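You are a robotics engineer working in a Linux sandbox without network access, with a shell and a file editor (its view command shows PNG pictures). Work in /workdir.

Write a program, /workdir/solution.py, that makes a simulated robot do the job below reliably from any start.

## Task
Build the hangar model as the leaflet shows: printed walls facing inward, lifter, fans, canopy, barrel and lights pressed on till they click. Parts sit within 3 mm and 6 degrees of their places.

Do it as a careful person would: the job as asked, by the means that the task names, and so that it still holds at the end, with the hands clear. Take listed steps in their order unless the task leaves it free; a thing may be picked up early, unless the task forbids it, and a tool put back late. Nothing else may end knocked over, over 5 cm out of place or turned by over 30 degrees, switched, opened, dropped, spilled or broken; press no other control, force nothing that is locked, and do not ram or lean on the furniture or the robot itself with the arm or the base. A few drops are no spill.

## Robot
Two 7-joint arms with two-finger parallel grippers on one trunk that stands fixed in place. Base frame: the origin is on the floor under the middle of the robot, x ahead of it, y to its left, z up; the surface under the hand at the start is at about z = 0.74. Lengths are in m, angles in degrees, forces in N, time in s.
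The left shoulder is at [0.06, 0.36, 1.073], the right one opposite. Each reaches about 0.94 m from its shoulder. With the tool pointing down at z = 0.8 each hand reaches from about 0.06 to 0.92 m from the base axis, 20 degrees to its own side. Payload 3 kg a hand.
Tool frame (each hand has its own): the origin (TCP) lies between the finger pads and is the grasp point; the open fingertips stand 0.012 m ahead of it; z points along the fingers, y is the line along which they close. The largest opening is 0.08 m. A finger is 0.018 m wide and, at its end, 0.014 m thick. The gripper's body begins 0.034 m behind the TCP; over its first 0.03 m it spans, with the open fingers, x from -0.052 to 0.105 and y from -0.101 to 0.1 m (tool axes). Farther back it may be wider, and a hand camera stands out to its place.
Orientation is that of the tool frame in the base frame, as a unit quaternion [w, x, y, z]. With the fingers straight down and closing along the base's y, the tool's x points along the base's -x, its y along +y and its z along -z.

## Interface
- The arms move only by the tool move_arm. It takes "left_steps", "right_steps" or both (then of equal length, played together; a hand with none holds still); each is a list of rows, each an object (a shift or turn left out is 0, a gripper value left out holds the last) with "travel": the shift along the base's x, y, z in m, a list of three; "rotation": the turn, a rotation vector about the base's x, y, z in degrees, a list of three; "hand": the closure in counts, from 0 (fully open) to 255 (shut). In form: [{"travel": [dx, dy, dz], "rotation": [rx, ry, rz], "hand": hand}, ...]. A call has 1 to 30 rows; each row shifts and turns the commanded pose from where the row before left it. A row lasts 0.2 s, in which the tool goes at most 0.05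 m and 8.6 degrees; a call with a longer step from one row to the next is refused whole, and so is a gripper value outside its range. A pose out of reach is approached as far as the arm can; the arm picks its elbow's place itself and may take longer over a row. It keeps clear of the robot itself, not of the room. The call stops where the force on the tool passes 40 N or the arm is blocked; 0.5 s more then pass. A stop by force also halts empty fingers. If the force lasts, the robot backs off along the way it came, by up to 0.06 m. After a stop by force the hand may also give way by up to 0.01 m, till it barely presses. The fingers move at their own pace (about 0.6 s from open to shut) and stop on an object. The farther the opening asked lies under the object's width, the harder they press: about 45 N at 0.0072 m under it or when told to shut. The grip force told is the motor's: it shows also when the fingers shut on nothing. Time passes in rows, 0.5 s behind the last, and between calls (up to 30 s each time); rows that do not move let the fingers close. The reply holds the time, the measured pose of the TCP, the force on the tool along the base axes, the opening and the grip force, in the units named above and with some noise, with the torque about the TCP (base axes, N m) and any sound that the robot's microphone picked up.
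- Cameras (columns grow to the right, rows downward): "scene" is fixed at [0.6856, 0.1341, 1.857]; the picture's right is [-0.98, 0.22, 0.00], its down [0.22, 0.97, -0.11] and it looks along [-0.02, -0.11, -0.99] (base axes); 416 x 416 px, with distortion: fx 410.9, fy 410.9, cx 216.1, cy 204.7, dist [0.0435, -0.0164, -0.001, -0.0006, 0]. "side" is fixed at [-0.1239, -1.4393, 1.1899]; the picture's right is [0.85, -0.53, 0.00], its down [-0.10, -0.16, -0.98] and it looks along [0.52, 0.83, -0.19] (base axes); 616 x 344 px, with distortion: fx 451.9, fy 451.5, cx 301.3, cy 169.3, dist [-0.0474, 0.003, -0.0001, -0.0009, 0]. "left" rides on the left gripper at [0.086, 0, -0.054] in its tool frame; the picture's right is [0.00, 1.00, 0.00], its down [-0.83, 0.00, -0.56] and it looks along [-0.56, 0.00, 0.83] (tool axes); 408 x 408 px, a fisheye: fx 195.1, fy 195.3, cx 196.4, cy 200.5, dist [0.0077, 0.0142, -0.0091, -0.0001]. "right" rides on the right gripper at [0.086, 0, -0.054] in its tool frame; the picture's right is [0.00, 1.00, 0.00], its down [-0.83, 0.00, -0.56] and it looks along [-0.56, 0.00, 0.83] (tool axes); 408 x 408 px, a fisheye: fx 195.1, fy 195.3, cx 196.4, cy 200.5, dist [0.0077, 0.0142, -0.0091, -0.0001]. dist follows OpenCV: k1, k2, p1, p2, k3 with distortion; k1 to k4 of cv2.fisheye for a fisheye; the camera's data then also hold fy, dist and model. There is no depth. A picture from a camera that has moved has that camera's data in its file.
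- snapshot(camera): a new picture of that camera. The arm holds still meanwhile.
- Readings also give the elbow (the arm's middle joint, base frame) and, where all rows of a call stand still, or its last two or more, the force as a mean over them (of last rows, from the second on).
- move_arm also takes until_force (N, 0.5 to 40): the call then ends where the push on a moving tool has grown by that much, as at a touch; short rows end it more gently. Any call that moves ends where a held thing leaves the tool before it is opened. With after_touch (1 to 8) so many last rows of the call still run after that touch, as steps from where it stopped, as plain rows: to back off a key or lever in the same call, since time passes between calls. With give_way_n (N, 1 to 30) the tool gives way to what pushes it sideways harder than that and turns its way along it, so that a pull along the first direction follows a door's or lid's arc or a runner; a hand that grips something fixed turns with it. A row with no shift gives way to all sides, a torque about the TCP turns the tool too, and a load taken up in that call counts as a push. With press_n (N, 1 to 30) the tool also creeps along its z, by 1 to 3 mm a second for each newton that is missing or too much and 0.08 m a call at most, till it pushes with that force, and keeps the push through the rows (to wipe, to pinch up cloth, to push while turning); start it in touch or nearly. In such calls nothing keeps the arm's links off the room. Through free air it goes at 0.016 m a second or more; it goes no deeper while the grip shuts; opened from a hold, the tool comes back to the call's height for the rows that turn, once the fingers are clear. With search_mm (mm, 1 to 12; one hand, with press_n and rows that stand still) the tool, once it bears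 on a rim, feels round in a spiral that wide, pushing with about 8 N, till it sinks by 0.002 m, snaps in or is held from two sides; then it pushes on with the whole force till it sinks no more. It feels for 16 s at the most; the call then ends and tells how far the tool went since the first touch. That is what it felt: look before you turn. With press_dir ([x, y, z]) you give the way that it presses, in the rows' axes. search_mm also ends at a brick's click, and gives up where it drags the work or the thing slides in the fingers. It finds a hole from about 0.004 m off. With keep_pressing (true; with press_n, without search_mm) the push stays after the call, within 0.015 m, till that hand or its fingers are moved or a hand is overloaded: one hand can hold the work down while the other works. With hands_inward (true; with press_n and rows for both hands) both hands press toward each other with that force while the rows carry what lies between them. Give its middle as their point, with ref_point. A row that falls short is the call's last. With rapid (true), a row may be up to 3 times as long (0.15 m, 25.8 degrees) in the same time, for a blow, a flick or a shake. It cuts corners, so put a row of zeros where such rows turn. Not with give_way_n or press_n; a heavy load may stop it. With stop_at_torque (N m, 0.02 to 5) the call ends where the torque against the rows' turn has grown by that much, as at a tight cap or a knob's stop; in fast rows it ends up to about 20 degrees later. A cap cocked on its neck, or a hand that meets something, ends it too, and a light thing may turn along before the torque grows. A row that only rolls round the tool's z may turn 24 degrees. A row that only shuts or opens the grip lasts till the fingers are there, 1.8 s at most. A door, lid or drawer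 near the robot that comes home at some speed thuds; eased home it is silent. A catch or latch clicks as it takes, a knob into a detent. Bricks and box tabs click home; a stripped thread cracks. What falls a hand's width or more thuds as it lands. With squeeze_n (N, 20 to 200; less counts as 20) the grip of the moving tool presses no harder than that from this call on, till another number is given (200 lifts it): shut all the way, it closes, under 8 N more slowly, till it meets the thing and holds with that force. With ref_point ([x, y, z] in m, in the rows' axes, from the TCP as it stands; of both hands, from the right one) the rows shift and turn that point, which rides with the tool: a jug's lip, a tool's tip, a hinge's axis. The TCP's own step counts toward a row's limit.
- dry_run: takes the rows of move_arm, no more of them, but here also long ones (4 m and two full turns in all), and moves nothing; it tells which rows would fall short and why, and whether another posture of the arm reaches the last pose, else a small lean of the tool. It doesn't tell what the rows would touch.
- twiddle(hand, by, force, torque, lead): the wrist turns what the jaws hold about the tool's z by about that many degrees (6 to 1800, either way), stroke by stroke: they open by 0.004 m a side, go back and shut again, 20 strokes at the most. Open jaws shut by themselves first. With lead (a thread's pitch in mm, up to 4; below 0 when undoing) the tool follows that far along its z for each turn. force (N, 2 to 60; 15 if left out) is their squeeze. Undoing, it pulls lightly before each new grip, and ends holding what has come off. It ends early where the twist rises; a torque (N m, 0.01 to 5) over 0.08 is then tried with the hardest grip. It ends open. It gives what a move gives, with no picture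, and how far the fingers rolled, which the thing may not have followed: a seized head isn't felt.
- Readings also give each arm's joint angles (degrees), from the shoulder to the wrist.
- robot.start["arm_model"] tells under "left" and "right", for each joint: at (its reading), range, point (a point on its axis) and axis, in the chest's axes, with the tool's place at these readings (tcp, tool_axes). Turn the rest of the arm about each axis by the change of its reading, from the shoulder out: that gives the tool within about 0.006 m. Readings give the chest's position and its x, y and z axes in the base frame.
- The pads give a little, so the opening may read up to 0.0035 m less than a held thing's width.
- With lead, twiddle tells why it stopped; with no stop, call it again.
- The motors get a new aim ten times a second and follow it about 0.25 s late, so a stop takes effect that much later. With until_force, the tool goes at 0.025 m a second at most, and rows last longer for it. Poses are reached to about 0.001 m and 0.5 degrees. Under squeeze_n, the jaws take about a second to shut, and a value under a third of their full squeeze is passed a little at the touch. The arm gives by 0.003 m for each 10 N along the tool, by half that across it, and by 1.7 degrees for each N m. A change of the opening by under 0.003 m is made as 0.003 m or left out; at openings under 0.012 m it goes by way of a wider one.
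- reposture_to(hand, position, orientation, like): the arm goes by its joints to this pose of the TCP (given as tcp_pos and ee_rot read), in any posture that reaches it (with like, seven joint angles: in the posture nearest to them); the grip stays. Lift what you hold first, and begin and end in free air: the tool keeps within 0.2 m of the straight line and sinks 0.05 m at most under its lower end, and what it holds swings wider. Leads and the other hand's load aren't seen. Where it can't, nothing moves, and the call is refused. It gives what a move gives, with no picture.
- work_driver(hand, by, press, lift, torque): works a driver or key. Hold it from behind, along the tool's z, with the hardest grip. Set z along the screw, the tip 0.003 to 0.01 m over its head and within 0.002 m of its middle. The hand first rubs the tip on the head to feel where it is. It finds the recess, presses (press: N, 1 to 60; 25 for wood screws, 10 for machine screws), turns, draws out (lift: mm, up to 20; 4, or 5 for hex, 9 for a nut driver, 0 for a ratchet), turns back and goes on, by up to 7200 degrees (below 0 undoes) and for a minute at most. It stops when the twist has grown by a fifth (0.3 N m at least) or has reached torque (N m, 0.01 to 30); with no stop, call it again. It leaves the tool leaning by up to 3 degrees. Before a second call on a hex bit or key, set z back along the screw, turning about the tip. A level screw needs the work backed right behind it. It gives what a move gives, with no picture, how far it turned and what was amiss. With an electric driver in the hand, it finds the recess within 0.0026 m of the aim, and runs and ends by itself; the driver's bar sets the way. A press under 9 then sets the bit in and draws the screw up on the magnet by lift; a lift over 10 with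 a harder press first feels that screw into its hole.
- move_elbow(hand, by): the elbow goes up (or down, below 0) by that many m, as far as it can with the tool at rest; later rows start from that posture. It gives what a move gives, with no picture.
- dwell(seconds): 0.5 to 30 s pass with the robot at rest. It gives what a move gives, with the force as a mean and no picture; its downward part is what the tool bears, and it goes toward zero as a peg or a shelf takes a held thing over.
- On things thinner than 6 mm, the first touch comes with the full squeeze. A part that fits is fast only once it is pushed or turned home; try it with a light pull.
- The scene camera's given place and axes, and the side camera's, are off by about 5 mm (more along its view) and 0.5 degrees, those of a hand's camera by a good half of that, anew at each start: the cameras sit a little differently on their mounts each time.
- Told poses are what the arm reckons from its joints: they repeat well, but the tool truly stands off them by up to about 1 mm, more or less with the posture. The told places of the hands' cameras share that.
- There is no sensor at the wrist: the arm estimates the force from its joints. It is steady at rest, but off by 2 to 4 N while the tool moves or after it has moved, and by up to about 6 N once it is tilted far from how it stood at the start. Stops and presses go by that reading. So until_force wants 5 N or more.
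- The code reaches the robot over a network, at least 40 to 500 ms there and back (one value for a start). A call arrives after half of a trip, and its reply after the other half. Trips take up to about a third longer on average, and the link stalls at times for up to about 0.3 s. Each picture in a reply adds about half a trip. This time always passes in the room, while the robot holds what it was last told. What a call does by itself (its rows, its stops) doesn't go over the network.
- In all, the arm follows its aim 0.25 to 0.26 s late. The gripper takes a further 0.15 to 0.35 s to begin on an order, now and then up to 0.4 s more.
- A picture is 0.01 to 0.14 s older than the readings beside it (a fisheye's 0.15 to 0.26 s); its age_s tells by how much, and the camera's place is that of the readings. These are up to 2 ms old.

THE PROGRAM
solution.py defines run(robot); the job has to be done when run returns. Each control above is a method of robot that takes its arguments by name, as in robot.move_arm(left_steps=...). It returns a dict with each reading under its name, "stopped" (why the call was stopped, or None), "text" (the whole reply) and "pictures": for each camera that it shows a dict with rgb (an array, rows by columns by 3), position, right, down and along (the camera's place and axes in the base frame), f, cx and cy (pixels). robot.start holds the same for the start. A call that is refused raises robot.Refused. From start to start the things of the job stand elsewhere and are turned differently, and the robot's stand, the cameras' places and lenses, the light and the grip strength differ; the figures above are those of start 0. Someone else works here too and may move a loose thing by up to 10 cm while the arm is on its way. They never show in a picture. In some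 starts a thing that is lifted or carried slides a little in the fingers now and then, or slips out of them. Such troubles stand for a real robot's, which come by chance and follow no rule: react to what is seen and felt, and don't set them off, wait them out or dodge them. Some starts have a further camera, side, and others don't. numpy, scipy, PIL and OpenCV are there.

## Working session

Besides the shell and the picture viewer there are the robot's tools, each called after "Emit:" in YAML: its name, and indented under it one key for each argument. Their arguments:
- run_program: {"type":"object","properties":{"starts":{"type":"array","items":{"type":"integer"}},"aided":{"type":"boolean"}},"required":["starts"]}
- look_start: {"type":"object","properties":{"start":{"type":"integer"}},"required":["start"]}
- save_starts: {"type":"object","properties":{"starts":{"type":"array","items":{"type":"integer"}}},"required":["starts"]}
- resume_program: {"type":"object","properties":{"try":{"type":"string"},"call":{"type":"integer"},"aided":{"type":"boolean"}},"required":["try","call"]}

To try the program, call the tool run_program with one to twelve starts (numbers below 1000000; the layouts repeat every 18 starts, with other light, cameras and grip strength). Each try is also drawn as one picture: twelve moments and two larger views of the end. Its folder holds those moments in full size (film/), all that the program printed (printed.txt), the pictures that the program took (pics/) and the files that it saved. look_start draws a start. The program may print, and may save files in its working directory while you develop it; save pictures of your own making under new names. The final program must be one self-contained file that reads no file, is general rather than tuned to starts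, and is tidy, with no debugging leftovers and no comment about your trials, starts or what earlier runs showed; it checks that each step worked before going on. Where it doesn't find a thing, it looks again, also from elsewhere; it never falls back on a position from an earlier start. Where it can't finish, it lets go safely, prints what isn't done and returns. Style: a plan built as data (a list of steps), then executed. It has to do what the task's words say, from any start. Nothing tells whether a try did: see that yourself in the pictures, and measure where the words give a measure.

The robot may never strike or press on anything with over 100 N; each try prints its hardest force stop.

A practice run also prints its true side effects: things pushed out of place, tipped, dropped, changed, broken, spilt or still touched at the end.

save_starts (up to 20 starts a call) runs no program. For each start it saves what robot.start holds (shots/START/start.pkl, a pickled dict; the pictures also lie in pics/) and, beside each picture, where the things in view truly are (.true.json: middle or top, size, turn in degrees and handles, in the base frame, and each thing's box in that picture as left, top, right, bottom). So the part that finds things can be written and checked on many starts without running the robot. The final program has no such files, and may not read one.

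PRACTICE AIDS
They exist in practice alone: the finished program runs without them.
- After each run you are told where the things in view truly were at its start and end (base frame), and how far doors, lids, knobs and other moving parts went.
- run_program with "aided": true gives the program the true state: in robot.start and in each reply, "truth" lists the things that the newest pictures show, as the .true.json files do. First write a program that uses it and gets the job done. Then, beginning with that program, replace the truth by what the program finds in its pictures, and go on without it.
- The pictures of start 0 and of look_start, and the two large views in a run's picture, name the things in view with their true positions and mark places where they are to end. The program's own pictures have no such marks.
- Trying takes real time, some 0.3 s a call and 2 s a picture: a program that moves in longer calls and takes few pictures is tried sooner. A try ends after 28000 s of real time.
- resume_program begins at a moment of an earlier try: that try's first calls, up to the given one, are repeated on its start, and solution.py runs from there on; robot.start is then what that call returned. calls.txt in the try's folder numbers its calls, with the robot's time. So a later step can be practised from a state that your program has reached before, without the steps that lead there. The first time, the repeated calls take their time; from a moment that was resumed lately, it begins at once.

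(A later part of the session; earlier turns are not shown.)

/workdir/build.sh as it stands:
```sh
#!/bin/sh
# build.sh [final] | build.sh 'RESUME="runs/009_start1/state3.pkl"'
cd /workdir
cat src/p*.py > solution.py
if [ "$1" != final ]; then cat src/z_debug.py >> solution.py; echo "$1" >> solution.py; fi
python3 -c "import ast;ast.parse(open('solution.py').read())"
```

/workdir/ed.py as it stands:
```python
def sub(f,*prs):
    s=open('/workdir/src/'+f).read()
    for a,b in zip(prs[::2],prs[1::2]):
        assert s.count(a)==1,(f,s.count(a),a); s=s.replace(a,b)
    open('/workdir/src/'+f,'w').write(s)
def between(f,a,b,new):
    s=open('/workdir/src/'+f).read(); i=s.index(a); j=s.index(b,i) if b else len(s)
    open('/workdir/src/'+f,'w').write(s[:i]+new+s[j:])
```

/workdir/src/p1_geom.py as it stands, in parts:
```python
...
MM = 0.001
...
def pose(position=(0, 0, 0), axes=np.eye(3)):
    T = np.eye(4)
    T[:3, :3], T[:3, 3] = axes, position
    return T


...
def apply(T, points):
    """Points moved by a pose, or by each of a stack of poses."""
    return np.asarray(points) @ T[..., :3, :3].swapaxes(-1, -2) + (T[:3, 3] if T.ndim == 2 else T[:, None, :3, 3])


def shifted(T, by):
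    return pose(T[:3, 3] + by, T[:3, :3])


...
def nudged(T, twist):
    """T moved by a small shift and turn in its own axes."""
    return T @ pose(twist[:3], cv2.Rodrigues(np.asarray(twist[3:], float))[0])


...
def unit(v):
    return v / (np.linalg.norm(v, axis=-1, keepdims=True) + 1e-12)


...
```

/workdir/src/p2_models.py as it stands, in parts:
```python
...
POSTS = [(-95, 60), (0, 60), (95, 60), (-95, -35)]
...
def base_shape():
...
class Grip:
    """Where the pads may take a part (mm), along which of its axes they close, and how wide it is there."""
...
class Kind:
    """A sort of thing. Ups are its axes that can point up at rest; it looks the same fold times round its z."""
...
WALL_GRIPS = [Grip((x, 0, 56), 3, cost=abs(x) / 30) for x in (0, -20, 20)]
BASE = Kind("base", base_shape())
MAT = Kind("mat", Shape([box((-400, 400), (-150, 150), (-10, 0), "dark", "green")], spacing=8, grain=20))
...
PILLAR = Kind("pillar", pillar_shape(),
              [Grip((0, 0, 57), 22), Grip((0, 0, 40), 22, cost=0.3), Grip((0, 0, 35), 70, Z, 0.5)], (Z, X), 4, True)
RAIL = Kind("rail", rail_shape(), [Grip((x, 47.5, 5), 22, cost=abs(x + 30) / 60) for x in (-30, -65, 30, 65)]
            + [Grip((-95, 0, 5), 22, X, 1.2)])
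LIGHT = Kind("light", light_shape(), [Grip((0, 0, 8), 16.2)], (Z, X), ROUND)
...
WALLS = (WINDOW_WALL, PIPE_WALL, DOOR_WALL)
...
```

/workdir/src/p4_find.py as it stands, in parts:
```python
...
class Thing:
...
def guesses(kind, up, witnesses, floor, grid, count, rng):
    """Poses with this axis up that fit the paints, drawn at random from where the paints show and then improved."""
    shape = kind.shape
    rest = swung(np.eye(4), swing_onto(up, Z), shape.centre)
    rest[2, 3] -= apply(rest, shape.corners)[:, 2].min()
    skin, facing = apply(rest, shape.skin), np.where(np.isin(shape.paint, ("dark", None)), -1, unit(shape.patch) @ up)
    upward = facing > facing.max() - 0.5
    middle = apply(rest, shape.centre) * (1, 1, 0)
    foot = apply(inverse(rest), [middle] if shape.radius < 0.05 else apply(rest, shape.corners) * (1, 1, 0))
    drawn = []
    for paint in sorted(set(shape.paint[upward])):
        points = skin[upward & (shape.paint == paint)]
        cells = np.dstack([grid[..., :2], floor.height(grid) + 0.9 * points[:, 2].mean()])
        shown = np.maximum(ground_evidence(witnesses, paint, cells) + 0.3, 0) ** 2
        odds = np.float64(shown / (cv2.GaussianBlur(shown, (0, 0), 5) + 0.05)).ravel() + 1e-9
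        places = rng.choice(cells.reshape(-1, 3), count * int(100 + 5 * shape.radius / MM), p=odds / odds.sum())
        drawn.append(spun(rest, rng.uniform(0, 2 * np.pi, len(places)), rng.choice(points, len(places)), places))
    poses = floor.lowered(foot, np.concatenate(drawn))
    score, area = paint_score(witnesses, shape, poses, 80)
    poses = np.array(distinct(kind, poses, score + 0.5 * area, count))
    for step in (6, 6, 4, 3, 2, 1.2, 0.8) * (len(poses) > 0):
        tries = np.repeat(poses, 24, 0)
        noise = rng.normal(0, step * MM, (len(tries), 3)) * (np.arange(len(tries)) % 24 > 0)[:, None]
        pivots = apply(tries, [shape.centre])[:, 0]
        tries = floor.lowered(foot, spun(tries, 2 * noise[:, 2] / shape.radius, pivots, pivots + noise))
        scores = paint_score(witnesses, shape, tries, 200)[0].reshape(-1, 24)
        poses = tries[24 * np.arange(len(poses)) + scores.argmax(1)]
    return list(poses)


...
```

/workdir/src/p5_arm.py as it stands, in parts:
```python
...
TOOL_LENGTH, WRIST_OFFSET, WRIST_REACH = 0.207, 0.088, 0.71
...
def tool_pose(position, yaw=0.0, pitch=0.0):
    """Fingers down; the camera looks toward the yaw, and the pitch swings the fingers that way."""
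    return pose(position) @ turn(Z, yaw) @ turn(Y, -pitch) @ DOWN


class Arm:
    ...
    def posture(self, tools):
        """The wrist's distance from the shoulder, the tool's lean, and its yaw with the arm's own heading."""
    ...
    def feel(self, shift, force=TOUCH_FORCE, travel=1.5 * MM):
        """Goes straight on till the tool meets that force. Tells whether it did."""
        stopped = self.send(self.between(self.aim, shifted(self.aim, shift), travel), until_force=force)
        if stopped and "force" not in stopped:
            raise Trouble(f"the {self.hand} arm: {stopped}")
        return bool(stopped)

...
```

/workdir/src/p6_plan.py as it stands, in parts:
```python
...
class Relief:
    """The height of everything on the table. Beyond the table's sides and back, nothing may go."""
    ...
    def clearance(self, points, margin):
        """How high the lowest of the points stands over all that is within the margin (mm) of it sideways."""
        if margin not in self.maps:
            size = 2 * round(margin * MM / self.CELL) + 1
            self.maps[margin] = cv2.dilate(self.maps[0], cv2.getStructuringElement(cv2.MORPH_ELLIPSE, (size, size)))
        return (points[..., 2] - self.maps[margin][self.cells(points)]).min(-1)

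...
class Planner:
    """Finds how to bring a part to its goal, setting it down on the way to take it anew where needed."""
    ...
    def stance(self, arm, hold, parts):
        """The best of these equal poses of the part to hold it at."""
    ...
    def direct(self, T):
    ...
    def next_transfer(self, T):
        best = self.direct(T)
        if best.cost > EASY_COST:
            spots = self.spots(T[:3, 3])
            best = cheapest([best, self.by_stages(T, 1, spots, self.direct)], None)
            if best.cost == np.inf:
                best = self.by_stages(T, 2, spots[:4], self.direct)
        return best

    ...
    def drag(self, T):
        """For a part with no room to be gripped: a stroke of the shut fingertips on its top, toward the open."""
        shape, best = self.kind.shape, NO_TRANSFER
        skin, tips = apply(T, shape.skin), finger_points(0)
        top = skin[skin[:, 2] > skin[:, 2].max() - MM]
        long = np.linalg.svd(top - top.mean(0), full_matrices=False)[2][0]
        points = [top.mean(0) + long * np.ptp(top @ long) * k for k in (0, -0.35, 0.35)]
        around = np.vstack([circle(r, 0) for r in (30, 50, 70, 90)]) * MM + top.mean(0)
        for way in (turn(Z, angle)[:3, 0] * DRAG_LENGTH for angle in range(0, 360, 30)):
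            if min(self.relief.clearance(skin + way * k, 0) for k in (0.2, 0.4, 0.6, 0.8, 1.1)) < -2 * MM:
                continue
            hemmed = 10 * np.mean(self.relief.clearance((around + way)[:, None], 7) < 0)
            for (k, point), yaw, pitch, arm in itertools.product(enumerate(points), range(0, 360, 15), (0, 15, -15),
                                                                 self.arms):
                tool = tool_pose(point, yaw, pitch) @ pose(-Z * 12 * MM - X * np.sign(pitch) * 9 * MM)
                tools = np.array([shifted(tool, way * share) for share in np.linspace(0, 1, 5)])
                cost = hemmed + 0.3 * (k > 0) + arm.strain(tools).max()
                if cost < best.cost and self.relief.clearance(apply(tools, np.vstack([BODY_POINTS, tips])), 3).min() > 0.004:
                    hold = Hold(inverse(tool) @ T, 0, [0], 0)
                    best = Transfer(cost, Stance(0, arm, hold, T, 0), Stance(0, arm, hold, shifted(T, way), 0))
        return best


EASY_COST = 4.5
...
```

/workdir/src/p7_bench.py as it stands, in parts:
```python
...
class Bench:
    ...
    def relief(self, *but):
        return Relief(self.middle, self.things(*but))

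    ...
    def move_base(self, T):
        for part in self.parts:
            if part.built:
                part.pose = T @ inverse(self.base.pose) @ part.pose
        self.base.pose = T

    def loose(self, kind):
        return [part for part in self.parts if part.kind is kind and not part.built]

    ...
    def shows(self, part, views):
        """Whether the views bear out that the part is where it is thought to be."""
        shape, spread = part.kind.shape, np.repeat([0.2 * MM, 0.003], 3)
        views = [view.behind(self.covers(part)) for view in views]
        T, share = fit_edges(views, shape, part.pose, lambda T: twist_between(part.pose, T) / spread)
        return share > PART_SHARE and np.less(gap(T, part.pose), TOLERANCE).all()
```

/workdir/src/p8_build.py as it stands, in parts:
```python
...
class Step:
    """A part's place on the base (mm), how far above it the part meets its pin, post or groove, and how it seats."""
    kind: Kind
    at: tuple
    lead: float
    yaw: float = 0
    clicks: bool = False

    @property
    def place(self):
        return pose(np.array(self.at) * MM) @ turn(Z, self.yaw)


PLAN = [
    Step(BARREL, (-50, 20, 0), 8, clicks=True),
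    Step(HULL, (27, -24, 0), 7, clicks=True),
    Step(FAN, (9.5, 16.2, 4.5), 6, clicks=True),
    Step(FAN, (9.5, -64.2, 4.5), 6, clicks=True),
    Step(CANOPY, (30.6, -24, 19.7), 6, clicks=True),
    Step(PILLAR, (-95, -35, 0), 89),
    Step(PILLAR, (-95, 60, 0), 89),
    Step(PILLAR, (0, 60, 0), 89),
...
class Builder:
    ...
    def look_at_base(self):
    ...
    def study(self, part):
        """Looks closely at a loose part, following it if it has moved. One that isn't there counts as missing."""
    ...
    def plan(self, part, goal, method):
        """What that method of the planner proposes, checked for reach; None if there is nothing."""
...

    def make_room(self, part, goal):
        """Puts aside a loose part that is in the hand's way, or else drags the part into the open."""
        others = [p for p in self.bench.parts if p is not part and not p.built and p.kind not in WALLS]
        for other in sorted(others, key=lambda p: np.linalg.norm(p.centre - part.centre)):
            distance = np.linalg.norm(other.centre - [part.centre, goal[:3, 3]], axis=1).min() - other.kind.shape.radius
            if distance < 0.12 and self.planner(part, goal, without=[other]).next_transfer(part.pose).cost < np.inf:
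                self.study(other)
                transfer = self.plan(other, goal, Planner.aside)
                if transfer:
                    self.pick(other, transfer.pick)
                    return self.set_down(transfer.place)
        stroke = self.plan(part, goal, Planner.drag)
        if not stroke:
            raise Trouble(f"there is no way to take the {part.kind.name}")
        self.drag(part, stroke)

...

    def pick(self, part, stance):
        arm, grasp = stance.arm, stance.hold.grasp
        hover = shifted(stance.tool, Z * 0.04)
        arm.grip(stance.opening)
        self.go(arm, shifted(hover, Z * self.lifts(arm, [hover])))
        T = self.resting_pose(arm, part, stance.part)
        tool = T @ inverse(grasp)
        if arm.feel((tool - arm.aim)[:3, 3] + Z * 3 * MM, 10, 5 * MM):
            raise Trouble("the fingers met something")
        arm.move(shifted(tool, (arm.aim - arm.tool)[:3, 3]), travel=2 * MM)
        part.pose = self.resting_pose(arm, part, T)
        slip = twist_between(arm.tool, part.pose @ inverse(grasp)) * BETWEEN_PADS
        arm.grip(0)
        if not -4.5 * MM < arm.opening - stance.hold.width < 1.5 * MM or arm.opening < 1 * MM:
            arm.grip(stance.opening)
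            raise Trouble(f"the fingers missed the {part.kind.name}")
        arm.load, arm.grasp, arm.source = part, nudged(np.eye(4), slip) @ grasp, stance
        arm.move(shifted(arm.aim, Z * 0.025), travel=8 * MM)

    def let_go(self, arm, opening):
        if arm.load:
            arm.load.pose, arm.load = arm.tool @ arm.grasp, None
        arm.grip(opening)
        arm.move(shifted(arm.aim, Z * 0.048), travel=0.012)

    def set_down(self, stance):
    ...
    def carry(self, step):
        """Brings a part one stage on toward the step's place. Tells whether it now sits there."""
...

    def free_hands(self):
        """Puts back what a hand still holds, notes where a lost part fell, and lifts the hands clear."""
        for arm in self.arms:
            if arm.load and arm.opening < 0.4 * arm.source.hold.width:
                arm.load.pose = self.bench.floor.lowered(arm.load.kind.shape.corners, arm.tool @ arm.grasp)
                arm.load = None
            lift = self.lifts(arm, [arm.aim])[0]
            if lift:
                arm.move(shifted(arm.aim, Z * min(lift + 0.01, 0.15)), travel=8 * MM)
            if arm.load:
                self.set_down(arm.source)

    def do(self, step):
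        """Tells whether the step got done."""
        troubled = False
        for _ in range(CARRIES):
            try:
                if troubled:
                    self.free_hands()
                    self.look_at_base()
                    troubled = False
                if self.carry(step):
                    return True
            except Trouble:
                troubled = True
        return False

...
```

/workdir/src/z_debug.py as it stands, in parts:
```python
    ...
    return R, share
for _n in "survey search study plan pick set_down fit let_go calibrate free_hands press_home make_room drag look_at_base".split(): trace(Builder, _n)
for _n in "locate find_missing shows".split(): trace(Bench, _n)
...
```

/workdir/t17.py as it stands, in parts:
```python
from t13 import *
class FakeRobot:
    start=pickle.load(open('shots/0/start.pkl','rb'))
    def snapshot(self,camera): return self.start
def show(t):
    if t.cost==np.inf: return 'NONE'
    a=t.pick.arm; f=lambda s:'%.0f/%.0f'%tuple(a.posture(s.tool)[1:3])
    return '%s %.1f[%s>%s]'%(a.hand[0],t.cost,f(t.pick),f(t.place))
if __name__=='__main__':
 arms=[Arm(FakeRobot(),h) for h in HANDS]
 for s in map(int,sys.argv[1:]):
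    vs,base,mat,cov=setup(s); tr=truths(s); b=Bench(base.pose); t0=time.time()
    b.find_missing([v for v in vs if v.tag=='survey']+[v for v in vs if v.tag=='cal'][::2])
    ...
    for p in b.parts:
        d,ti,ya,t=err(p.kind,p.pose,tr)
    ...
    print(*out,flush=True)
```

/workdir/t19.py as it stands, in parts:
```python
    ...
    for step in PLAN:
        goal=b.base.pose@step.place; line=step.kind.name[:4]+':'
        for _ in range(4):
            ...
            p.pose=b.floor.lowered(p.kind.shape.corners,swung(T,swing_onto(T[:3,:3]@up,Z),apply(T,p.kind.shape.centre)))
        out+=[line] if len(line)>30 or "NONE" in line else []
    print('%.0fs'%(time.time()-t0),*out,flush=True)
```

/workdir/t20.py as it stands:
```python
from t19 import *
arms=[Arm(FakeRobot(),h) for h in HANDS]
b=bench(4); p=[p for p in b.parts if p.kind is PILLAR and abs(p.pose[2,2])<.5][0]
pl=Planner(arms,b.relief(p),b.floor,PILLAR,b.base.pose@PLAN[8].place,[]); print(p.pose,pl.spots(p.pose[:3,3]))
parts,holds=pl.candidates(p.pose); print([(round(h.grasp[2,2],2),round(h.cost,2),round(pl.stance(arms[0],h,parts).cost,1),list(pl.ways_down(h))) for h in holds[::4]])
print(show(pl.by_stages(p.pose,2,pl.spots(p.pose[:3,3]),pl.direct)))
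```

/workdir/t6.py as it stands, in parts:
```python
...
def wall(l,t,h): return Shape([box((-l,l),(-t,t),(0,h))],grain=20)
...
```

```bash
cd /workdir && python3 - <<'E'
from ed import *
sub('p6_plan.py','        if best.cost > EASY_COST:','        if best.cost > EASY_COST and self.kind not in WALLS:')
sub('p2_models.py','BASE = Kind("base", base_shape())','BASE = Kind("base", base_shape(), [Grip((*POSTS[3], 57), 6.5, axis) for axis in (X, Y)])')
sub('p8_build.py','''    Step(PILLAR, (-95, -35, 0), 89),
''','''    Step(BASE, action="draw_nearer"),
    Step(PILLAR, (-95, -35, 0), 89),
''','''    at: tuple
    lead: float
''','''    at: tuple = (0, 0, 0)
    lead: float = 0
''','''    clicks: bool = False
''','''    clicks: bool = False
    action: str = "carry"
''','if self.carry(step):','if getattr(self, step.action)(step):',
'''                self.study(other)
                transfer = self.plan(other, goal, Planner.aside)
                if transfer:
                    self.pick(other, transfer.pick)
                    return self.set_down(transfer.place)
''','''                if self.put_aside(other, goal):
                    return
''','''    def make_room(''','''    def put_aside(self, part, goal):
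        self.study(part)
        transfer = self.plan(part, goal, Planner.aside)
        if transfer:
            self.pick(part, transfer.pick)
            self.set_down(transfer.place)
        return bool(transfer)

    def make_room(''','''    def pick(self, part, stance):
''','''    def take(self, part, stance):
        """Shuts the fingers on the part. Gives its pose in the tool's axes."""
''','''        arm.load, arm.grasp, arm.source = part, nudged(np.eye(4), slip) @ grasp, stance
''','''        return nudged(np.eye(4), slip) @ grasp

    def pick(self, part, stance):
        arm = stance.arm
        arm.grasp, arm.load, arm.source = self.take(part, stance), part, stance
''','''    def free_hands''','''    def draw_nearer(self, _):
        """Slides the base a little toward the robot by a post if no arm could otherwise bring each wall to its place."""
        bench, base = self.bench, self.bench.base
        trips = [np.array([tool_pose(T[:3, 3] + Z * 0.06) for T in (wall.pose, base.pose @ step.place)])
                 for step in PLAN if step.kind in WALLS for wall in bench.loose(step.kind)]
        stretches = np.array([[arm.posture(trip)[0].max() for arm in self.arms] for trip in trips] + [[0, 0]])
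        worst = stretches[stretches.min(1).argmax()]
        way = unit((self.arms[worst.argmin()].shoulder - bench.middle) * (1, 1, 0))
        shift = (bench.middle + way * BASE_SHIFT - base.pose[:3, 3]) * (1, 1, 0)
        if worst.min() < WRIST_REACH + 0.02 or np.linalg.norm(shift) < 8 * MM:
            return True
        goal = shifted(base.pose, shift)
        taken = Relief(bench.middle, [Thing(BASE, goal)])
        for part in bench.parts:
            if not part.built and taken.clearance(apply(part.pose, part.kind.shape.skin), 15) < -3 * MM:
                return not self.put_aside(part, goal)
        transfer = self.plan(base, goal, Planner.direct)
        if transfer:
            arm = transfer.pick.arm
            grasp = self.take(base, transfer.pick)
            arm.feel(shift, 20, 3 * MM)
            bench.move_base(arm.tool @ grasp)
            self.let_go(arm, transfer.place.opening)
            self.look_at_base()
        return not transfer

    def free_hands''')
sub('z_debug.py','"survey search','"draw_nearer put_aside survey search')
E
sed -i 's/        goal=b.base.pose@step.place; line/        if step.kind is BASE and s in (3,13): b.move_base(shifted(b.base.pose,.04*unit((arms[0].shoulder-b.middle)*(1,1,0))))\n        goal=b.base.pose@step.place; line/; s/if len(line)>30/if s in (3,13) or len(line)>30/' t19.py
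sed -i 's/bench(4)/bench(2)/; s/PLAN\[8\]/PLAN[9]/; s/holds\[::4\]/holds if h.width>.05/' t20.py; ./build.sh; (python3 t20.py | sed 's/np.float64//g' | cut -c1-900 & python3 t19.py 13 3; wait)
```

```text
[[ 0.0001  0.2366  0.9716  0.8347]
 [ 0.0007 -0.9716  0.2366  0.2184]
 [ 1.      0.0006 -0.0003  0.7512]
 [ 0.      0.      0.      1.    ]] [array([ 0.6948, -0.2999,  0.75  ]), array([0.3798, 0.0151, 0.74  ]), array([0.4428, 0.0991, 0.74  ]), array([ 0.3798, -0.0899,  0.74  ]), array([0.5688, 0.1621, 0.75  ]), array([0.3798, 0.1831, 0.74  ]), array([ 0.3798, -0.1949,  0.74  ]), array([0.3798, 0.2881, 0.74  ])]
[((0.0), 0.5, inf, [1]), ((0.0), 0.54, inf, [1]), ((0.0), 0.65, inf, [1]), ((0.0), 0.79, inf, [1]), ((0.0), 0.99, inf, [1]), ((0.0), 0.5, inf, [1]), ((0.0), 0.54, inf, [1]), ((0.0), 0.65, inf, [1]), ((0.0), 0.79, inf, [1]), ((0.0), 0.99, inf, [1]), ((0.0), 0.5, inf, [1]), ((0.0), 0.54, inf, [1]), ((0.0), 0.65, inf, [1]), ((0.0), 0.79, inf, [1]), ((0.0), 0.99, inf, [1]), ((0.0), 0.5, inf, [1]), ((0.0), 0.54, inf, [1]), ((0.0), 0.65, inf, [1]), ((0.0), 0.79, inf, [1]), ((0.0), 0.99, inf, [1]), ((0.0), 0.5, inf, [1]), ((0.0), 0.54, inf, [1]), ((0.0), 0.65, inf, [1]), ((0.0), 0.79, inf, [1]), ((0.0), 0.99, inf, [1]), ((0.0), 0.5, inf, [1]), ((0.0), 0.54, inf, [1]), ((0.0), 0.65, inf, [1]), ((0.0), 0.79, inf, [1]), ((0.0), 0.99, inf, [1]), ((0.0), 0.5, inf, [1]), ((0.0), 0.54, inf, [1]), ((0.0), 0.65, inf, [1]), ((0.0), 0.79, inf, [1]), ((0.0), 0.99, inf, [1]), ((0.0), 0.5, inf, [1]), ((0.0),
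NONE
14s 13 barr:r 3.8[0/-1>0/45] l 2.4[0/-45>0/-90]  lift:r 3.0[2/184>0/90]  fan:r 4.3[20/26>20/15]  fan:r 1.5[0/-2>0/15]  cano:r 2.8[0/91>0/0]  base: pill:l 1.4[0/32>0/0]  pill:l 2.0[0/-9>0/0]  pill:l 5.3[20/-24>20/0]  pill:l 7.3[40/-190>50/-45] r 2.4[0/45>0/0]  wind:l 3.8[0/-90>0/-90]  pipe:l 1.6[0/-90>0/0]  door:l 5.6[20/-90>20/-90]  rail:NONE DRAG r 1.9[15/15>15/15] r 5.5[0/90>0/90]  ligh:r 2.3[0/-0>0/15]  ligh:r 2.8[0/28>0/45] 
7s 3 barr:r 2.1[0/-9>0/90]  lift:r 3.0[17/36>0/90]  fan:r 2.2[0/-7>0/180]  fan:r 1.3[0/19>0/15]  cano:r 11.0[20/62>50/135] r 2.2[0/-45>0/0]  base: pill:l 1.3[0/-30>0/0]  pill:l 1.6[0/69>0/0]  pill:l 8.0[30/-94>50/-45] r 1.8[0/45>0/0]  pill: wind:l 2.0[0/-90>0/-90]  pipe:l 1.5[0/90>0/0]  door:l 3.7[0/-90>0/-90]  rail:r 3.4[0/0>0/0]  ligh:r 1.3[0/2>0/30]  ligh:r 1.4[0/0>0/30] 
```

```bash
cd /workdir && python3 - <<'E'
from ed import *
sub('p2_models.py','[Grip((-95, 0, 5), 22, X, 1.2)]','[Grip((-95, y, 5), 22, X, 1.3 - y / 100) for y in (10, -12, -42)]')
sub('p6_plan.py','''            hemmed = 10 * np.mean(self.relief.clearance((around + way)[:, None], 7) < 0)
''','''            hemmed = 10 * np.mean(self.relief.clearance((around + way)[:, None], 7) < 0)
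            hemmed += min(self.direct(shifted(T, way)).cost, 10)
''')
E
./build.sh; python3 t19.py 13 | grep -o "rail.*"
```

```text
rail:r 9.4[10/0>10/-0] l 2.8[0/-0>0/0]  ligh:r 2.3[0/-0>0/15]  ligh:r 2.8[0/28>0/45] 
```

Emit:
run_program:
  starts: [0,2,3,4,5,8,10,11,13,14,15,17]
  aided: true

```text
start 0: the simulator could not run this start; take another

start 2: the simulator could not run this start; take another

start 3: the program ran to its end; ended at 1399 s after 448 calls; force stops 1, the hardest at 40 N; side effects: none; picture: runs/013_start3/film.png
truly, at the start (base frame, m): grooved pillar middle [0.56, 0.408, 0.751], turned 155.0 degrees; grooved pillar middle [0.681, 0.423, 0.751], turned -94.0 degrees; grooved pillar middle [0.644, 0.176, 0.785], turned 149.0 degrees; grooved pillar middle [0.695, 0.309, 0.785], turned 69.0 degrees; door wall panel middle [0.696, 0.235, 0.79], turned -90.0 degrees; pipe wall panel middle [0.748, 0.235, 0.79], turned -90.0 degrees; window wall panel middle [0.8, 0.235, 0.79], turned -90.0 degrees; corner rail middle [0.786, -0.315, 0.755], turned -90.0 degrees; warning light middle [0.698, -0.331, 0.76], turned 4.0 degrees; warning light middle [0.633, -0.401, 0.76], turned -21.0 degrees; lifter hull middle [0.55, -0.25, 0.76], turned -143.0 degrees; cockpit canopy middle [0.708, -0.46, 0.75], turned 153.0 degrees; fuel barrel middle [0.643, -0.46, 0.755], turned -112.0 degrees; lift fan middle [0.664, -0.215, 0.756], turned -105.0 degrees; lift fan middle [0.685, -0.377, 0.756], turned 94.0 degrees; slotted wall holder middle [0.748, 0.235, 0.76], turned -90.0 degrees
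truly, at the end (base frame, m): grooved pillar middle [0.56, 0.408, 0.751], turned 155.0 degrees; grooved pillar middle [0.681, 0.423, 0.751], turned -94.0 degrees; grooved pillar middle [0.644, 0.176, 0.785], turned 149.0 degrees; grooved pillar middle [0.695, 0.309, 0.785], turned 69.0 degrees; door wall panel middle [0.696, 0.235, 0.79], turned -90.0 degrees; pipe wall panel middle [0.748, 0.235, 0.79], turned -90.0 degrees; window wall panel middle [0.8, 0.235, 0.79], turned -90.0 degrees; corner rail middle [0.786, -0.315, 0.755], turned -90.0 degrees; warning light middle [0.698, -0.331, 0.76], turned 4.0 degrees; warning light middle [0.633, -0.401, 0.76], turned -21.0 degrees; lifter hull middle [0.547, -0.251, 0.759], turned -141.0 degrees; cockpit canopy middle [0.708, -0.46, 0.75], turned 153.0 degrees; fuel barrel middle [0.712, 0.033, 0.781], turned -100.0 degrees; lift fan middle [0.664, -0.215, 0.756], turned -105.0 degrees; lift fan middle [0.685, -0.377, 0.756], turned 94.0 degrees; slotted wall holder middle [0.748, 0.235, 0.76], turned -90.0 degrees
#130 trouble: the barrel doesn't go home
#202 trouble: the barrel doesn't go home
#222 trouble: the barrel isn't where it was
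#283 trouble: the right arm: it fell short
#353 trouble: the right arm: it fell short
#368 trouble: the barrel isn't where it was
#422 trouble: the barrel has shifted in the fingers
#445 trouble: the fingers met something
Not done: barrel, lifter, fan, fan, canopy, base, pillar, pillar, pillar, pillar, window wall, pipe wall, door wall, rail, light, light
calls 448 views 109 clock 1398.8 real 2482 cpu 100

start 4: the program ran to its end; ended at 1105 s after 562 calls; force stops 0; side effects: none; picture: runs/013_start4/film.png
truly, at the start (base frame, m): grooved pillar middle [0.737, 0.311, 0.785], turned -24.0 degrees; grooved pillar middle [0.527, 0.303, 0.785], turned 144.0 degrees; grooved pillar middle [0.532, 0.081, 0.785], turned 76.0 degrees; grooved pillar middle [0.465, 0.214, 0.751], turned 116.0 degrees; door wall panel middle [0.646, 0.235, 0.79], turned -90.0 degrees; pipe wall panel middle [0.698, 0.235, 0.79], turned -90.0 degrees; window wall panel middle [0.75, 0.235, 0.79], turned -90.0 degrees; corner rail middle [0.736, -0.315, 0.755], turned -90.0 degrees; warning light middle [0.643, -0.492, 0.748], turned -178.0 degrees; warning light middle [0.583, -0.374, 0.76], turned -91.0 degrees; lifter hull middle [0.535, -0.252, 0.763], turned -132.0 degrees; cockpit canopy middle [0.627, -0.277, 0.757], turned -163.0 degrees; fuel barrel middle [0.703, -0.39, 0.765], turned -90.0 degrees; lift fan middle [0.569, -0.456, 0.75], turned -13.0 degrees; lift fan middle [0.633, -0.211, 0.756], turned 84.0 degrees; slotted wall holder middle [0.698, 0.235, 0.76], turned -90.0 degrees
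truly, at the end (base frame, m): grooved pillar middle [0.737, 0.311, 0.785], turned -24.0 degrees; grooved pillar middle [0.527, 0.303, 0.785], turned 144.0 degrees; grooved pillar middle [0.532, 0.081, 0.785], turned 76.0 degrees; grooved pillar middle [0.465, 0.214, 0.751], turned 116.0 degrees; door wall panel middle [0.646, 0.235, 0.79], turned -90.0 degrees; pipe wall panel middle [0.698, 0.235, 0.79], turned -90.0 degrees; window wall panel middle [0.75, 0.235, 0.79], turned -90.0 degrees; corner rail middle [0.736, -0.315, 0.755], turned -90.0 degrees; warning light middle [0.643, -0.492, 0.748], turned -178.0 degrees; warning light middle [0.583, -0.374, 0.76], turned -91.0 degrees; lifter hull middle [0.639, -0.067, 0.779], turned -90.0 degrees; cockpit canopy middle [0.639, -0.071, 0.793], turned -90.0 degrees; fuel barrel middle [0.682, 0.011, 0.781], turned -5.0 degrees; lift fan middle [0.598, -0.05, 0.778], turned -120.0 degrees; lift fan middle [0.68, -0.049, 0.778], turned -104.0 degrees; hangar base middle [0.663, -0.04, 0.802], turned -90.0 degrees
#150 trouble: the lifter doesn't go home
#202 trouble: the lifter doesn't go home
#257 trouble: the lifter doesn't go home
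#313 trouble: the lifter doesn't go home
#366 trouble: the lifter doesn't go home
#434 trouble: the fan has shifted in the fingers
^^^^^^
  File "solution.py", line 1838, in draw_nearer
    shift = (bench.middle + way * BASE_SHIFT - base.pose[:3, 3]) * (1, 1, 0)
                                  ^^^^^^^^^^
NameError: name 'BASE_SHIFT' is not defined. Did you mean: 'BASE_SHARE'?

calls 562 views 141 clock 1104.5 real 1876 cpu 107

start 5: the program ran to its end; ended at 917 s after 420 calls; force stops 0; side effects: hangar fan1 is still touched; picture: runs/013_start5/film.png
truly, at the start (base frame, m): grooved pillar middle [0.546, 0.313, 0.751], turned 25.0 degrees; grooved pillar middle [0.639, 0.001, 0.785], turned 54.0 degrees; grooved pillar middle [0.706, 0.194, 0.785], turned -117.0 degrees; grooved pillar middle [0.616, 0.386, 0.785], turned 98.0 degrees; door wall panel middle [0.746, 0.285, 0.79], turned -90.0 degrees; pipe wall panel middle [0.798, 0.285, 0.79], turned -90.0 degrees; window wall panel middle [0.85, 0.285, 0.79], turned -90.0 degrees; corner rail middle [0.836, -0.265, 0.755], turned -90.0 degrees; warning light middle [0.64, -0.088, 0.76], turned -137.0 degrees; warning light middle [0.653, -0.35, 0.76], turned -90.0 degrees; lifter hull middle [0.626, -0.247, 0.763], turned 17.0 degrees; cockpit canopy middle [0.679, -0.385, 0.757], turned 162.0 degrees; fuel barrel middle [0.803, -0.34, 0.765], turned -90.0 degrees; lift fan middle [0.718, -0.29, 0.756], turned -90.0 degrees; lift fan middle [0.71, -0.211, 0.756], turned -75.0 degrees; hangar base middle [0.763, 0.01, 0.802], turned -90.0 degrees
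truly, at the end (base frame, m): grooved pillar middle [0.546, 0.313, 0.751], turned 25.0 degrees; grooved pillar middle [0.639, 0.001, 0.785], turned 54.0 degrees; grooved pillar middle [0.706, 0.194, 0.785], turned -117.0 degrees; grooved pillar middle [0.616, 0.386, 0.785], turned 98.0 degrees; door wall panel middle [0.746, 0.285, 0.79], turned -90.0 degrees; pipe wall panel middle [0.798, 0.285, 0.79], turned -90.0 degrees; window wall panel middle [0.85, 0.285, 0.79], turned -90.0 degrees; corner rail middle [0.836, -0.265, 0.755], turned -90.0 degrees; warning light middle [0.64, -0.088, 0.76], turned -137.0 degrees; warning light middle [0.653, -0.35, 0.76], turned -90.0 degrees; lifter hull middle [0.741, -0.016, 0.78], turned -90.0 degrees; cockpit canopy middle [0.679, -0.385, 0.757], turned 162.0 degrees; fuel barrel middle [0.784, 0.062, 0.782], turned -101.0 degrees; lift fan middle [0.782, 0.002, 0.778], turned -76.0 degrees; lift fan middle [0.779, 0.002, 0.828], turned -77.0 degrees; hangar base middle [0.765, 0.011, 0.802], turned -90.0 degrees
#175 trouble: the lifter doesn't go home
#269 trouble: the fan doesn't sit in its place
#278 trouble: the fan isn't where it was
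#308 trouble: the right arm: it fell short
#309 trouble: the right arm: it fell short
#346 trouble: the right arm: it fell short
#347 trouble: the right arm: it fell short
#383 trouble: the right arm: it fell short
#419 trouble: the right arm: it fell short
#420 trouble: the right arm: it fell short
t + 0.01, 0.15)), travel=8 * MM)
    ~~~~~~~~^^^^^^^^^^^^^^^^^^^^^^^^^^^^^^^^^^^^^^^^^^^^^^^^^^^^^^^^^^^^^
  File "solution.py", line 1005, in move
    raise Trouble(f"the {self.hand} arm: {stopped}")
<run_path>.Trouble: the right arm: it fell short

calls 420 views 115 clock 917.3 real 1555 cpu 101

start 8: the program ran to its end; ended at 1014 s after 379 calls; force stops 10, the hardest at 40 N; side effects: none; picture: runs/013_start8/film.png
truly, at the start (base frame, m): grooved pillar middle [0.825, 0.3, 0.775], turned -3.0 degrees; grooved pillar middle [0.518, 0.287, 0.785], turned 163.0 degrees; grooved pillar middle [0.742, 0.363, 0.785], turned -8.0 degrees; grooved pillar middle [0.461, 0.341, 0.751], turned 160.0 degrees; door wall panel middle [0.646, 0.285, 0.79], turned -90.0 degrees; pipe wall panel middle [0.698, 0.285, 0.79], turned -90.0 degrees; window wall panel middle [0.75, 0.285, 0.79], turned -90.0 degrees; corner rail middle [0.735, -0.265, 0.755], turned -90.0 degrees; warning light middle [0.561, -0.341, 0.76], turned 21.0 degrees; warning light middle [0.629, -0.387, 0.76], turned -135.0 degrees; lifter hull middle [0.519, -0.221, 0.763], turned 98.0 degrees; cockpit canopy middle [0.506, -0.026, 0.754], turned 131.0 degrees; fuel barrel middle [0.645, -0.237, 0.761], turned 35.0 degrees; lift fan middle [0.824, -0.341, 0.746], turned 97.0 degrees; lift fan middle [0.592, -0.14, 0.756], turned -7.0 degrees; slotted wall holder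 middle [0.698, 0.285, 0.76], turned -90.0 degrees
truly, at the end (base frame, m): grooved pillar middle [0.825, 0.3, 0.775], turned -3.0 degrees; grooved pillar middle [0.518, 0.287, 0.785], turned 163.0 degrees; grooved pillar middle [0.742, 0.363, 0.785], turned -8.0 degrees; grooved pillar middle [0.461, 0.341, 0.751], turned 160.0 degrees; door wall panel middle [0.646, 0.285, 0.79], turned -90.0 degrees; pipe wall panel middle [0.698, 0.285, 0.79], turned -90.0 degrees; window wall panel middle [0.75, 0.285, 0.79], turned -90.0 degrees; corner rail middle [0.736, -0.265, 0.755], turned -90.0 degrees; warning light middle [0.561, -0.341, 0.76], turned 21.0 degrees; warning light middle [0.629, -0.387, 0.76], turned -135.0 degrees; lifter hull middle [0.519, -0.221, 0.763], turned 98.0 degrees; cockpit canopy middle [0.507, -0.03, 0.754], turned 119.0 degrees; fuel barrel middle [0.393, 0.12, 0.755], turned -161.0 degrees; lift fan middle [0.824, -0.341, 0.746], turned 97.0 degrees; lift fan middle [0.592, -0.14, 0.756], turned -7.0 degrees; slotted wall holder middle [0.698, 0.285, 0.76], turned -90.0 degrees
#122 trouble: the barrel doesn't go home
#138 trouble: the barrel isn't where it was
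#303 trouble: the barrel doesn't go home
#371 trouble: the barrel doesn't go home
Not done: barrel, lifter, fan, fan, canopy, base, pillar, pillar, pillar, pillar, window wall, pipe wall, door wall, rail, light, light
calls 379 views 101 clock 1014.1 real 1879 cpu 102

start 10: the program ran to its end; ended at 738 s after 282 calls; force stops 0; side effects: none; picture: runs/013_start10/film.png
truly, at the start (base frame, m): grooved pillar middle [0.588, 0.287, 0.785], turned -63.0 degrees; grooved pillar middle [0.544, -0.007, 0.785], turned -31.0 degrees; grooved pillar middle [0.53, 0.191, 0.785], turned -84.0 degrees; grooved pillar middle [0.54, -0.056, 0.785], turned -85.0 degrees; door wall panel middle [0.646, 0.185, 0.79], turned -90.0 degrees; pipe wall panel middle [0.698, 0.185, 0.79], turned -90.0 degrees; window wall panel middle [0.75, 0.185, 0.79], turned -90.0 degrees; corner rail middle [0.736, -0.365, 0.755], turned -90.0 degrees; warning light middle [0.735, -0.501, 0.748], turned -7.0 degrees; warning light middle [0.611, -0.395, 0.76], turned 171.0 degrees; lifter hull middle [0.573, -0.292, 0.763], turned -100.0 degrees; cockpit canopy middle [0.625, -0.507, 0.753], turned -90.0 degrees; fuel barrel middle [0.862, -0.44, 0.751], turned -54.0 degrees; lift fan middle [0.548, -0.196, 0.756], turned 44.0 degrees; lift fan middle [0.618, -0.45, 0.756], turned -90.0 degrees; hangar base middle [0.663, -0.09, 0.802], turned -90.0 degrees
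truly, at the end (base frame, m): grooved pillar middle [0.588, 0.287, 0.785], turned -63.0 degrees; grooved pillar middle [0.544, -0.007, 0.785], turned -31.0 degrees; grooved pillar middle [0.53, 0.191, 0.785], turned -84.0 degrees; grooved pillar middle [0.54, -0.056, 0.785], turned -85.0 degrees; door wall panel middle [0.646, 0.185, 0.79], turned -90.0 degrees; pipe wall panel middle [0.698, 0.185, 0.79], turned -90.0 degrees; window wall panel middle [0.75, 0.185, 0.79], turned -90.0 degrees; corner rail middle [0.736, -0.365, 0.755], turned -90.0 degrees; warning light middle [0.735, -0.501, 0.748], turned -7.0 degrees; warning light middle [0.611, -0.395, 0.76], turned 171.0 degrees; lifter hull middle [0.573, -0.292, 0.763], turned -100.0 degrees; cockpit canopy middle [0.625, -0.507, 0.753], turned -90.0 degrees; fuel barrel middle [0.415, -0.467, 0.755], turned -64.0 degrees; lift fan middle [0.55, -0.113, 0.756], turned 39.0 degrees; lift fan middle [0.618, -0.45, 0.756], turned -90.0 degrees; slotted wall holder middle [0.698, 0.185, 0.76], turned -90.0 degrees
#152 trouble: the barrel doesn't go home
#166 trouble: the barrel isn't where it was
#231 trouble: the fingers met something
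#247 trouble: the fingers met something
#263 trouble: the fingers met something
#279 trouble: the fingers met something
Not done: barrel, lifter, fan, fan, canopy, base, pillar, pillar, pillar, pillar, window wall, pipe wall, door wall, rail, light, light
calls 282 views 92 clock 738.0 real 1454 cpu 102

start 11: the program ran to its end; ended at 529 s after 244 calls; force stops 0; side effects: none; picture: runs/013_start11/film.png
truly, at the start (base frame, m): grooved pillar middle [0.862, 0.193, 0.751], turned 169.0 degrees; grooved pillar middle [0.527, 0.115, 0.785], turned -6.0 degrees; grooved pillar middle [0.621, 0.343, 0.785], turned 178.0 degrees; grooved pillar middle [0.528, 0.013, 0.785], turned -99.0 degrees; door wall panel middle [0.646, 0.235, 0.79], turned -90.0 degrees; pipe wall panel middle [0.698, 0.235, 0.79], turned -90.0 degrees; window wall panel middle [0.75, 0.235, 0.79], turned -90.0 degrees; corner rail middle [0.761, -0.493, 0.75], turned -45.0 degrees; warning light middle [0.561, -0.206, 0.76], turned -70.0 degrees; warning light middle [0.631, -0.296, 0.76], turned -95.0 degrees; lifter hull middle [0.506, -0.104, 0.762], turned 14.0 degrees; cockpit canopy middle [0.614, -0.252, 0.757], turned 72.0 degrees; fuel barrel middle [0.636, -0.204, 0.761], turned 63.0 degrees; lift fan middle [0.782, -0.34, 0.756], turned -77.0 degrees; lift fan middle [0.583, -0.435, 0.756], turned 60.0 degrees; slotted wall holder middle [0.698, 0.235, 0.76], turned -90.0 degrees
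truly, at the end (base frame, m): grooved pillar middle [0.862, 0.193, 0.751], turned 169.0 degrees; grooved pillar middle [0.527, 0.115, 0.785], turned -6.0 degrees; grooved pillar middle [0.621, 0.343, 0.785], turned 178.0 degrees; grooved pillar middle [0.528, 0.013, 0.785], turned -99.0 degrees; door wall panel middle [0.646, 0.235, 0.79], turned -90.0 degrees; pipe wall panel middle [0.698, 0.235, 0.79], turned -90.0 degrees; window wall panel middle [0.75, 0.235, 0.79], turned -90.0 degrees; corner rail middle [0.761, -0.493, 0.75], turned -45.0 degrees; warning light middle [0.561, -0.206, 0.76], turned -70.0 degrees; warning light middle [0.631, -0.296, 0.76], turned -95.0 degrees; lifter hull middle [0.641, -0.067, 0.779], turned -90.0 degrees; cockpit canopy middle [0.641, -0.072, 0.793], turned -90.0 degrees; fuel barrel middle [0.685, 0.011, 0.781], turned 102.0 degrees; lift fan middle [0.6, -0.05, 0.779], turned -58.0 degrees; lift fan middle [0.682, -0.049, 0.778], turned -106.0 degrees; hangar base middle [0.665, -0.039, 0.802], turned -90.0 degrees
^^^^^^
  File "solution.py", line 1838, in draw_nearer
    shift = (bench.middle + way * BASE_SHIFT - base.pose[:3, 3]) * (1, 1, 0)
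                                  ^^^^^^^^^^
NameError: name 'BASE_SHIFT' is not defined. Did you mean: 'BASE_SHARE'?

calls 244 views 68 clock 528.2 real 1302 cpu 91

start 13: the program ran to its end; ended at 577 s after 249 calls; force stops 0; side effects: none; picture: runs/013_start13/film.png
truly, at the start (base frame, m): grooved pillar middle [0.561, 0.15, 0.751], turned -100.0 degrees; grooved pillar middle [0.739, 0.171, 0.785], turned -98.0 degrees; grooved pillar middle [0.907, 0.359, 0.785], turned 150.0 degrees; grooved pillar middle [0.675, 0.285, 0.785], turned 30.0 degrees; door wall panel middle [0.746, 0.285, 0.79], turned -90.0 degrees; pipe wall panel middle [0.798, 0.285, 0.79], turned -90.0 degrees; window wall panel middle [0.85, 0.285, 0.79], turned -90.0 degrees; corner rail middle [0.836, -0.265, 0.755], turned -90.0 degrees; warning light middle [0.751, -0.137, 0.76], turned -44.0 degrees; warning light middle [0.684, -0.375, 0.76], turned 107.0 degrees; lifter hull middle [0.619, -0.202, 0.763], turned 3.0 degrees; cockpit canopy middle [0.736, -0.364, 0.757], turned 1.0 degrees; fuel barrel middle [0.803, -0.34, 0.765], turned -90.0 degrees; lift fan middle [0.636, -0.03, 0.756], turned -14.0 degrees; lift fan middle [0.72, -0.314, 0.756], turned 22.0 degrees; slotted wall holder middle [0.798, 0.285, 0.76], turned -90.0 degrees
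truly, at the end (base frame, m): grooved pillar middle [0.561, 0.15, 0.751], turned -100.0 degrees; grooved pillar middle [0.739, 0.171, 0.785], turned -98.0 degrees; grooved pillar middle [0.907, 0.359, 0.785], turned 150.0 degrees; grooved pillar middle [0.675, 0.285, 0.785], turned 30.0 degrees; door wall panel middle [0.746, 0.285, 0.79], turned -90.0 degrees; pipe wall panel middle [0.798, 0.285, 0.79], turned -90.0 degrees; window wall panel middle [0.85, 0.285, 0.79], turned -90.0 degrees; corner rail middle [0.836, -0.265, 0.755], turned -90.0 degrees; warning light middle [0.751, -0.137, 0.76], turned -44.0 degrees; warning light middle [0.684, -0.375, 0.76], turned 107.0 degrees; lifter hull middle [0.619, -0.202, 0.763], turned 3.0 degrees; cockpit canopy middle [0.736, -0.364, 0.757], turned 1.0 degrees; fuel barrel middle [0.783, 0.06, 0.781], turned -79.0 degrees; lift fan middle [0.636, -0.03, 0.756], turned -14.0 degrees; lift fan middle [0.72, -0.314, 0.756], turned 22.0 degrees
#109 trouble: the lifter isn't where it was
#126 trouble: the lifter isn't where it was
#147 trouble: the lifter isn't where it was
#165 trouble: the lifter isn't where it was
#182 trouble: the lifter isn't where it was
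#203 trouble: the lifter isn't where it was
#224 trouble: the lifter isn't where it was
#245 trouble: the lifter isn't where it was
Not done: lifter, fan, fan, canopy, base, pillar, pillar, pillar, pillar, window wall, pipe wall, door wall, rail, light, light
calls 249 views 76 clock 577.3 real 1184 cpu 93

start 14: the program ran to its end; ended at 741 s after 336 calls; force stops 0; side effects: none; picture: runs/013_start14/film.png
truly, at the start (base frame, m): grooved pillar middle [0.715, 0.283, 0.785], turned -36.0 degrees; grooved pillar middle [0.613, 0.309, 0.785], turned 141.0 degrees; grooved pillar middle [0.454, 0.245, 0.751], turned 32.0 degrees; grooved pillar middle [0.534, 0.228, 0.785], turned -44.0 degrees; door wall panel middle [0.646, 0.185, 0.79], turned -90.0 degrees; pipe wall panel middle [0.698, 0.185, 0.79], turned -90.0 degrees; window wall panel middle [0.75, 0.185, 0.79], turned -90.0 degrees; corner rail middle [0.736, -0.365, 0.755], turned -90.0 degrees; warning light middle [0.601, -0.234, 0.76], turned 32.0 degrees; warning light middle [0.493, -0.161, 0.748], turned 93.0 degrees; lifter hull middle [0.505, -0.03, 0.762], turned 31.0 degrees; cockpit canopy middle [0.572, -0.428, 0.757], turned -135.0 degrees; fuel barrel middle [0.521, -0.213, 0.761], turned -22.0 degrees; lift fan middle [0.834, -0.344, 0.75], turned 112.0 degrees; lift fan middle [0.647, -0.351, 0.756], turned 65.0 degrees; hangar base middle [0.663, -0.09, 0.802], turned -90.0 degrees
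truly, at the end (base frame, m): grooved pillar middle [0.715, 0.283, 0.785], turned -36.0 degrees; grooved pillar middle [0.613, 0.309, 0.785], turned 141.0 degrees; grooved pillar middle [0.454, 0.245, 0.751], turned 32.0 degrees; grooved pillar middle [0.534, 0.228, 0.785], turned -44.0 degrees; door wall panel middle [0.646, 0.185, 0.79], turned -90.0 degrees; pipe wall panel middle [0.698, 0.185, 0.79], turned -90.0 degrees; window wall panel middle [0.75, 0.185, 0.79], turned -90.0 degrees; corner rail middle [0.736, -0.365, 0.755], turned -90.0 degrees; warning light middle [0.601, -0.234, 0.76], turned 32.0 degrees; warning light middle [0.493, -0.161, 0.748], turned 93.0 degrees; lifter hull middle [0.637, -0.118, 0.779], turned -91.0 degrees; cockpit canopy middle [0.637, -0.122, 0.793], turned -91.0 degrees; fuel barrel middle [0.681, -0.041, 0.781], turned 63.0 degrees; lift fan middle [0.596, -0.1, 0.778], turned -171.0 degrees; lift fan middle [0.678, -0.1, 0.778], turned -120.0 degrees; hangar base middle [0.661, -0.091, 0.802], turned -91.0 degrees
#293 trouble: the canopy doesn't go home
^^^^^^
  File "solution.py", line 1838, in draw_nearer
    shift = (bench.middle + way * BASE_SHIFT - base.pose[:3, 3]) * (1, 1, 0)
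                                  ^^^^^^^^^^
NameError: name 'BASE_SHIFT' is not defined. Did you mean: 'BASE_SHARE'?

calls 336 views 88 clock 740.0 real 1522 cpu 106

start 15: the simulator could not run this start; take another

start 17: the program ran to its end; ended at 565 s after 260 calls; force stops 0; side effects: none; picture: runs/013_start17/film.png
truly, at the start (base frame, m): grooved pillar middle [0.59, 0.407, 0.785], turned -115.0 degrees; grooved pillar middle [0.641, 0.388, 0.785], turned -101.0 degrees; grooved pillar middle [0.619, 0.164, 0.785], turned -150.0 degrees; grooved pillar middle [0.803, 0.288, 0.785], turned -20.0 degrees; door wall panel middle [0.646, 0.285, 0.79], turned -90.0 degrees; pipe wall panel middle [0.698, 0.285, 0.79], turned -90.0 degrees; window wall panel middle [0.75, 0.285, 0.79], turned -90.0 degrees; corner rail middle [0.736, -0.265, 0.755], turned -90.0 degrees; warning light middle [0.638, -0.358, 0.76], turned 147.0 degrees; warning light middle [0.587, -0.356, 0.76], turned -146.0 degrees; lifter hull middle [0.578, -0.202, 0.763], turned -90.0 degrees; cockpit canopy middle [0.702, -0.417, 0.75], turned -22.0 degrees; fuel barrel middle [0.564, -0.422, 0.751], turned -115.0 degrees; lift fan middle [0.575, -0.142, 0.756], turned 82.0 degrees; lift fan middle [0.53, -0.043, 0.756], turned 153.0 degrees; hangar base middle [0.663, 0.01, 0.802], turned -90.0 degrees
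truly, at the end (base frame, m): grooved pillar middle [0.59, 0.407, 0.785], turned -115.0 degrees; grooved pillar middle [0.641, 0.388, 0.785], turned -101.0 degrees; grooved pillar middle [0.619, 0.164, 0.785], turned -150.0 degrees; grooved pillar middle [0.803, 0.288, 0.785], turned -20.0 degrees; door wall panel middle [0.646, 0.285, 0.79], turned -90.0 degrees; pipe wall panel middle [0.698, 0.285, 0.79], turned -90.0 degrees; window wall panel middle [0.75, 0.285, 0.79], turned -90.0 degrees; corner rail middle [0.736, -0.265, 0.755], turned -90.0 degrees; warning light middle [0.638, -0.358, 0.76], turned 147.0 degrees; warning light middle [0.587, -0.356, 0.76], turned -146.0 degrees; lifter hull middle [0.639, -0.017, 0.779], turned -90.0 degrees; cockpit canopy middle [0.639, -0.021, 0.793], turned -90.0 degrees; fuel barrel middle [0.683, 0.06, 0.781], turned -43.0 degrees; lift fan middle [0.68, 0.0, 0.778], turned -119.0 degrees; lift fan middle [0.598, 0.0, 0.778], turned 133.0 degrees; hangar base middle [0.663, 0.01, 0.802], turned -90.0 degrees
^^^^^^
  File "solution.py", line 1838, in draw_nearer
    shift = (bench.middle + way * BASE_SHIFT - base.pose[:3, 3]) * (1, 1, 0)
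                                  ^^^^^^^^^^
NameError: name 'BASE_SHIFT' is not defined. Did you mean: 'BASE_SHARE'?

calls 260 views 72 clock 564.5 real 1332 cpu 91
```

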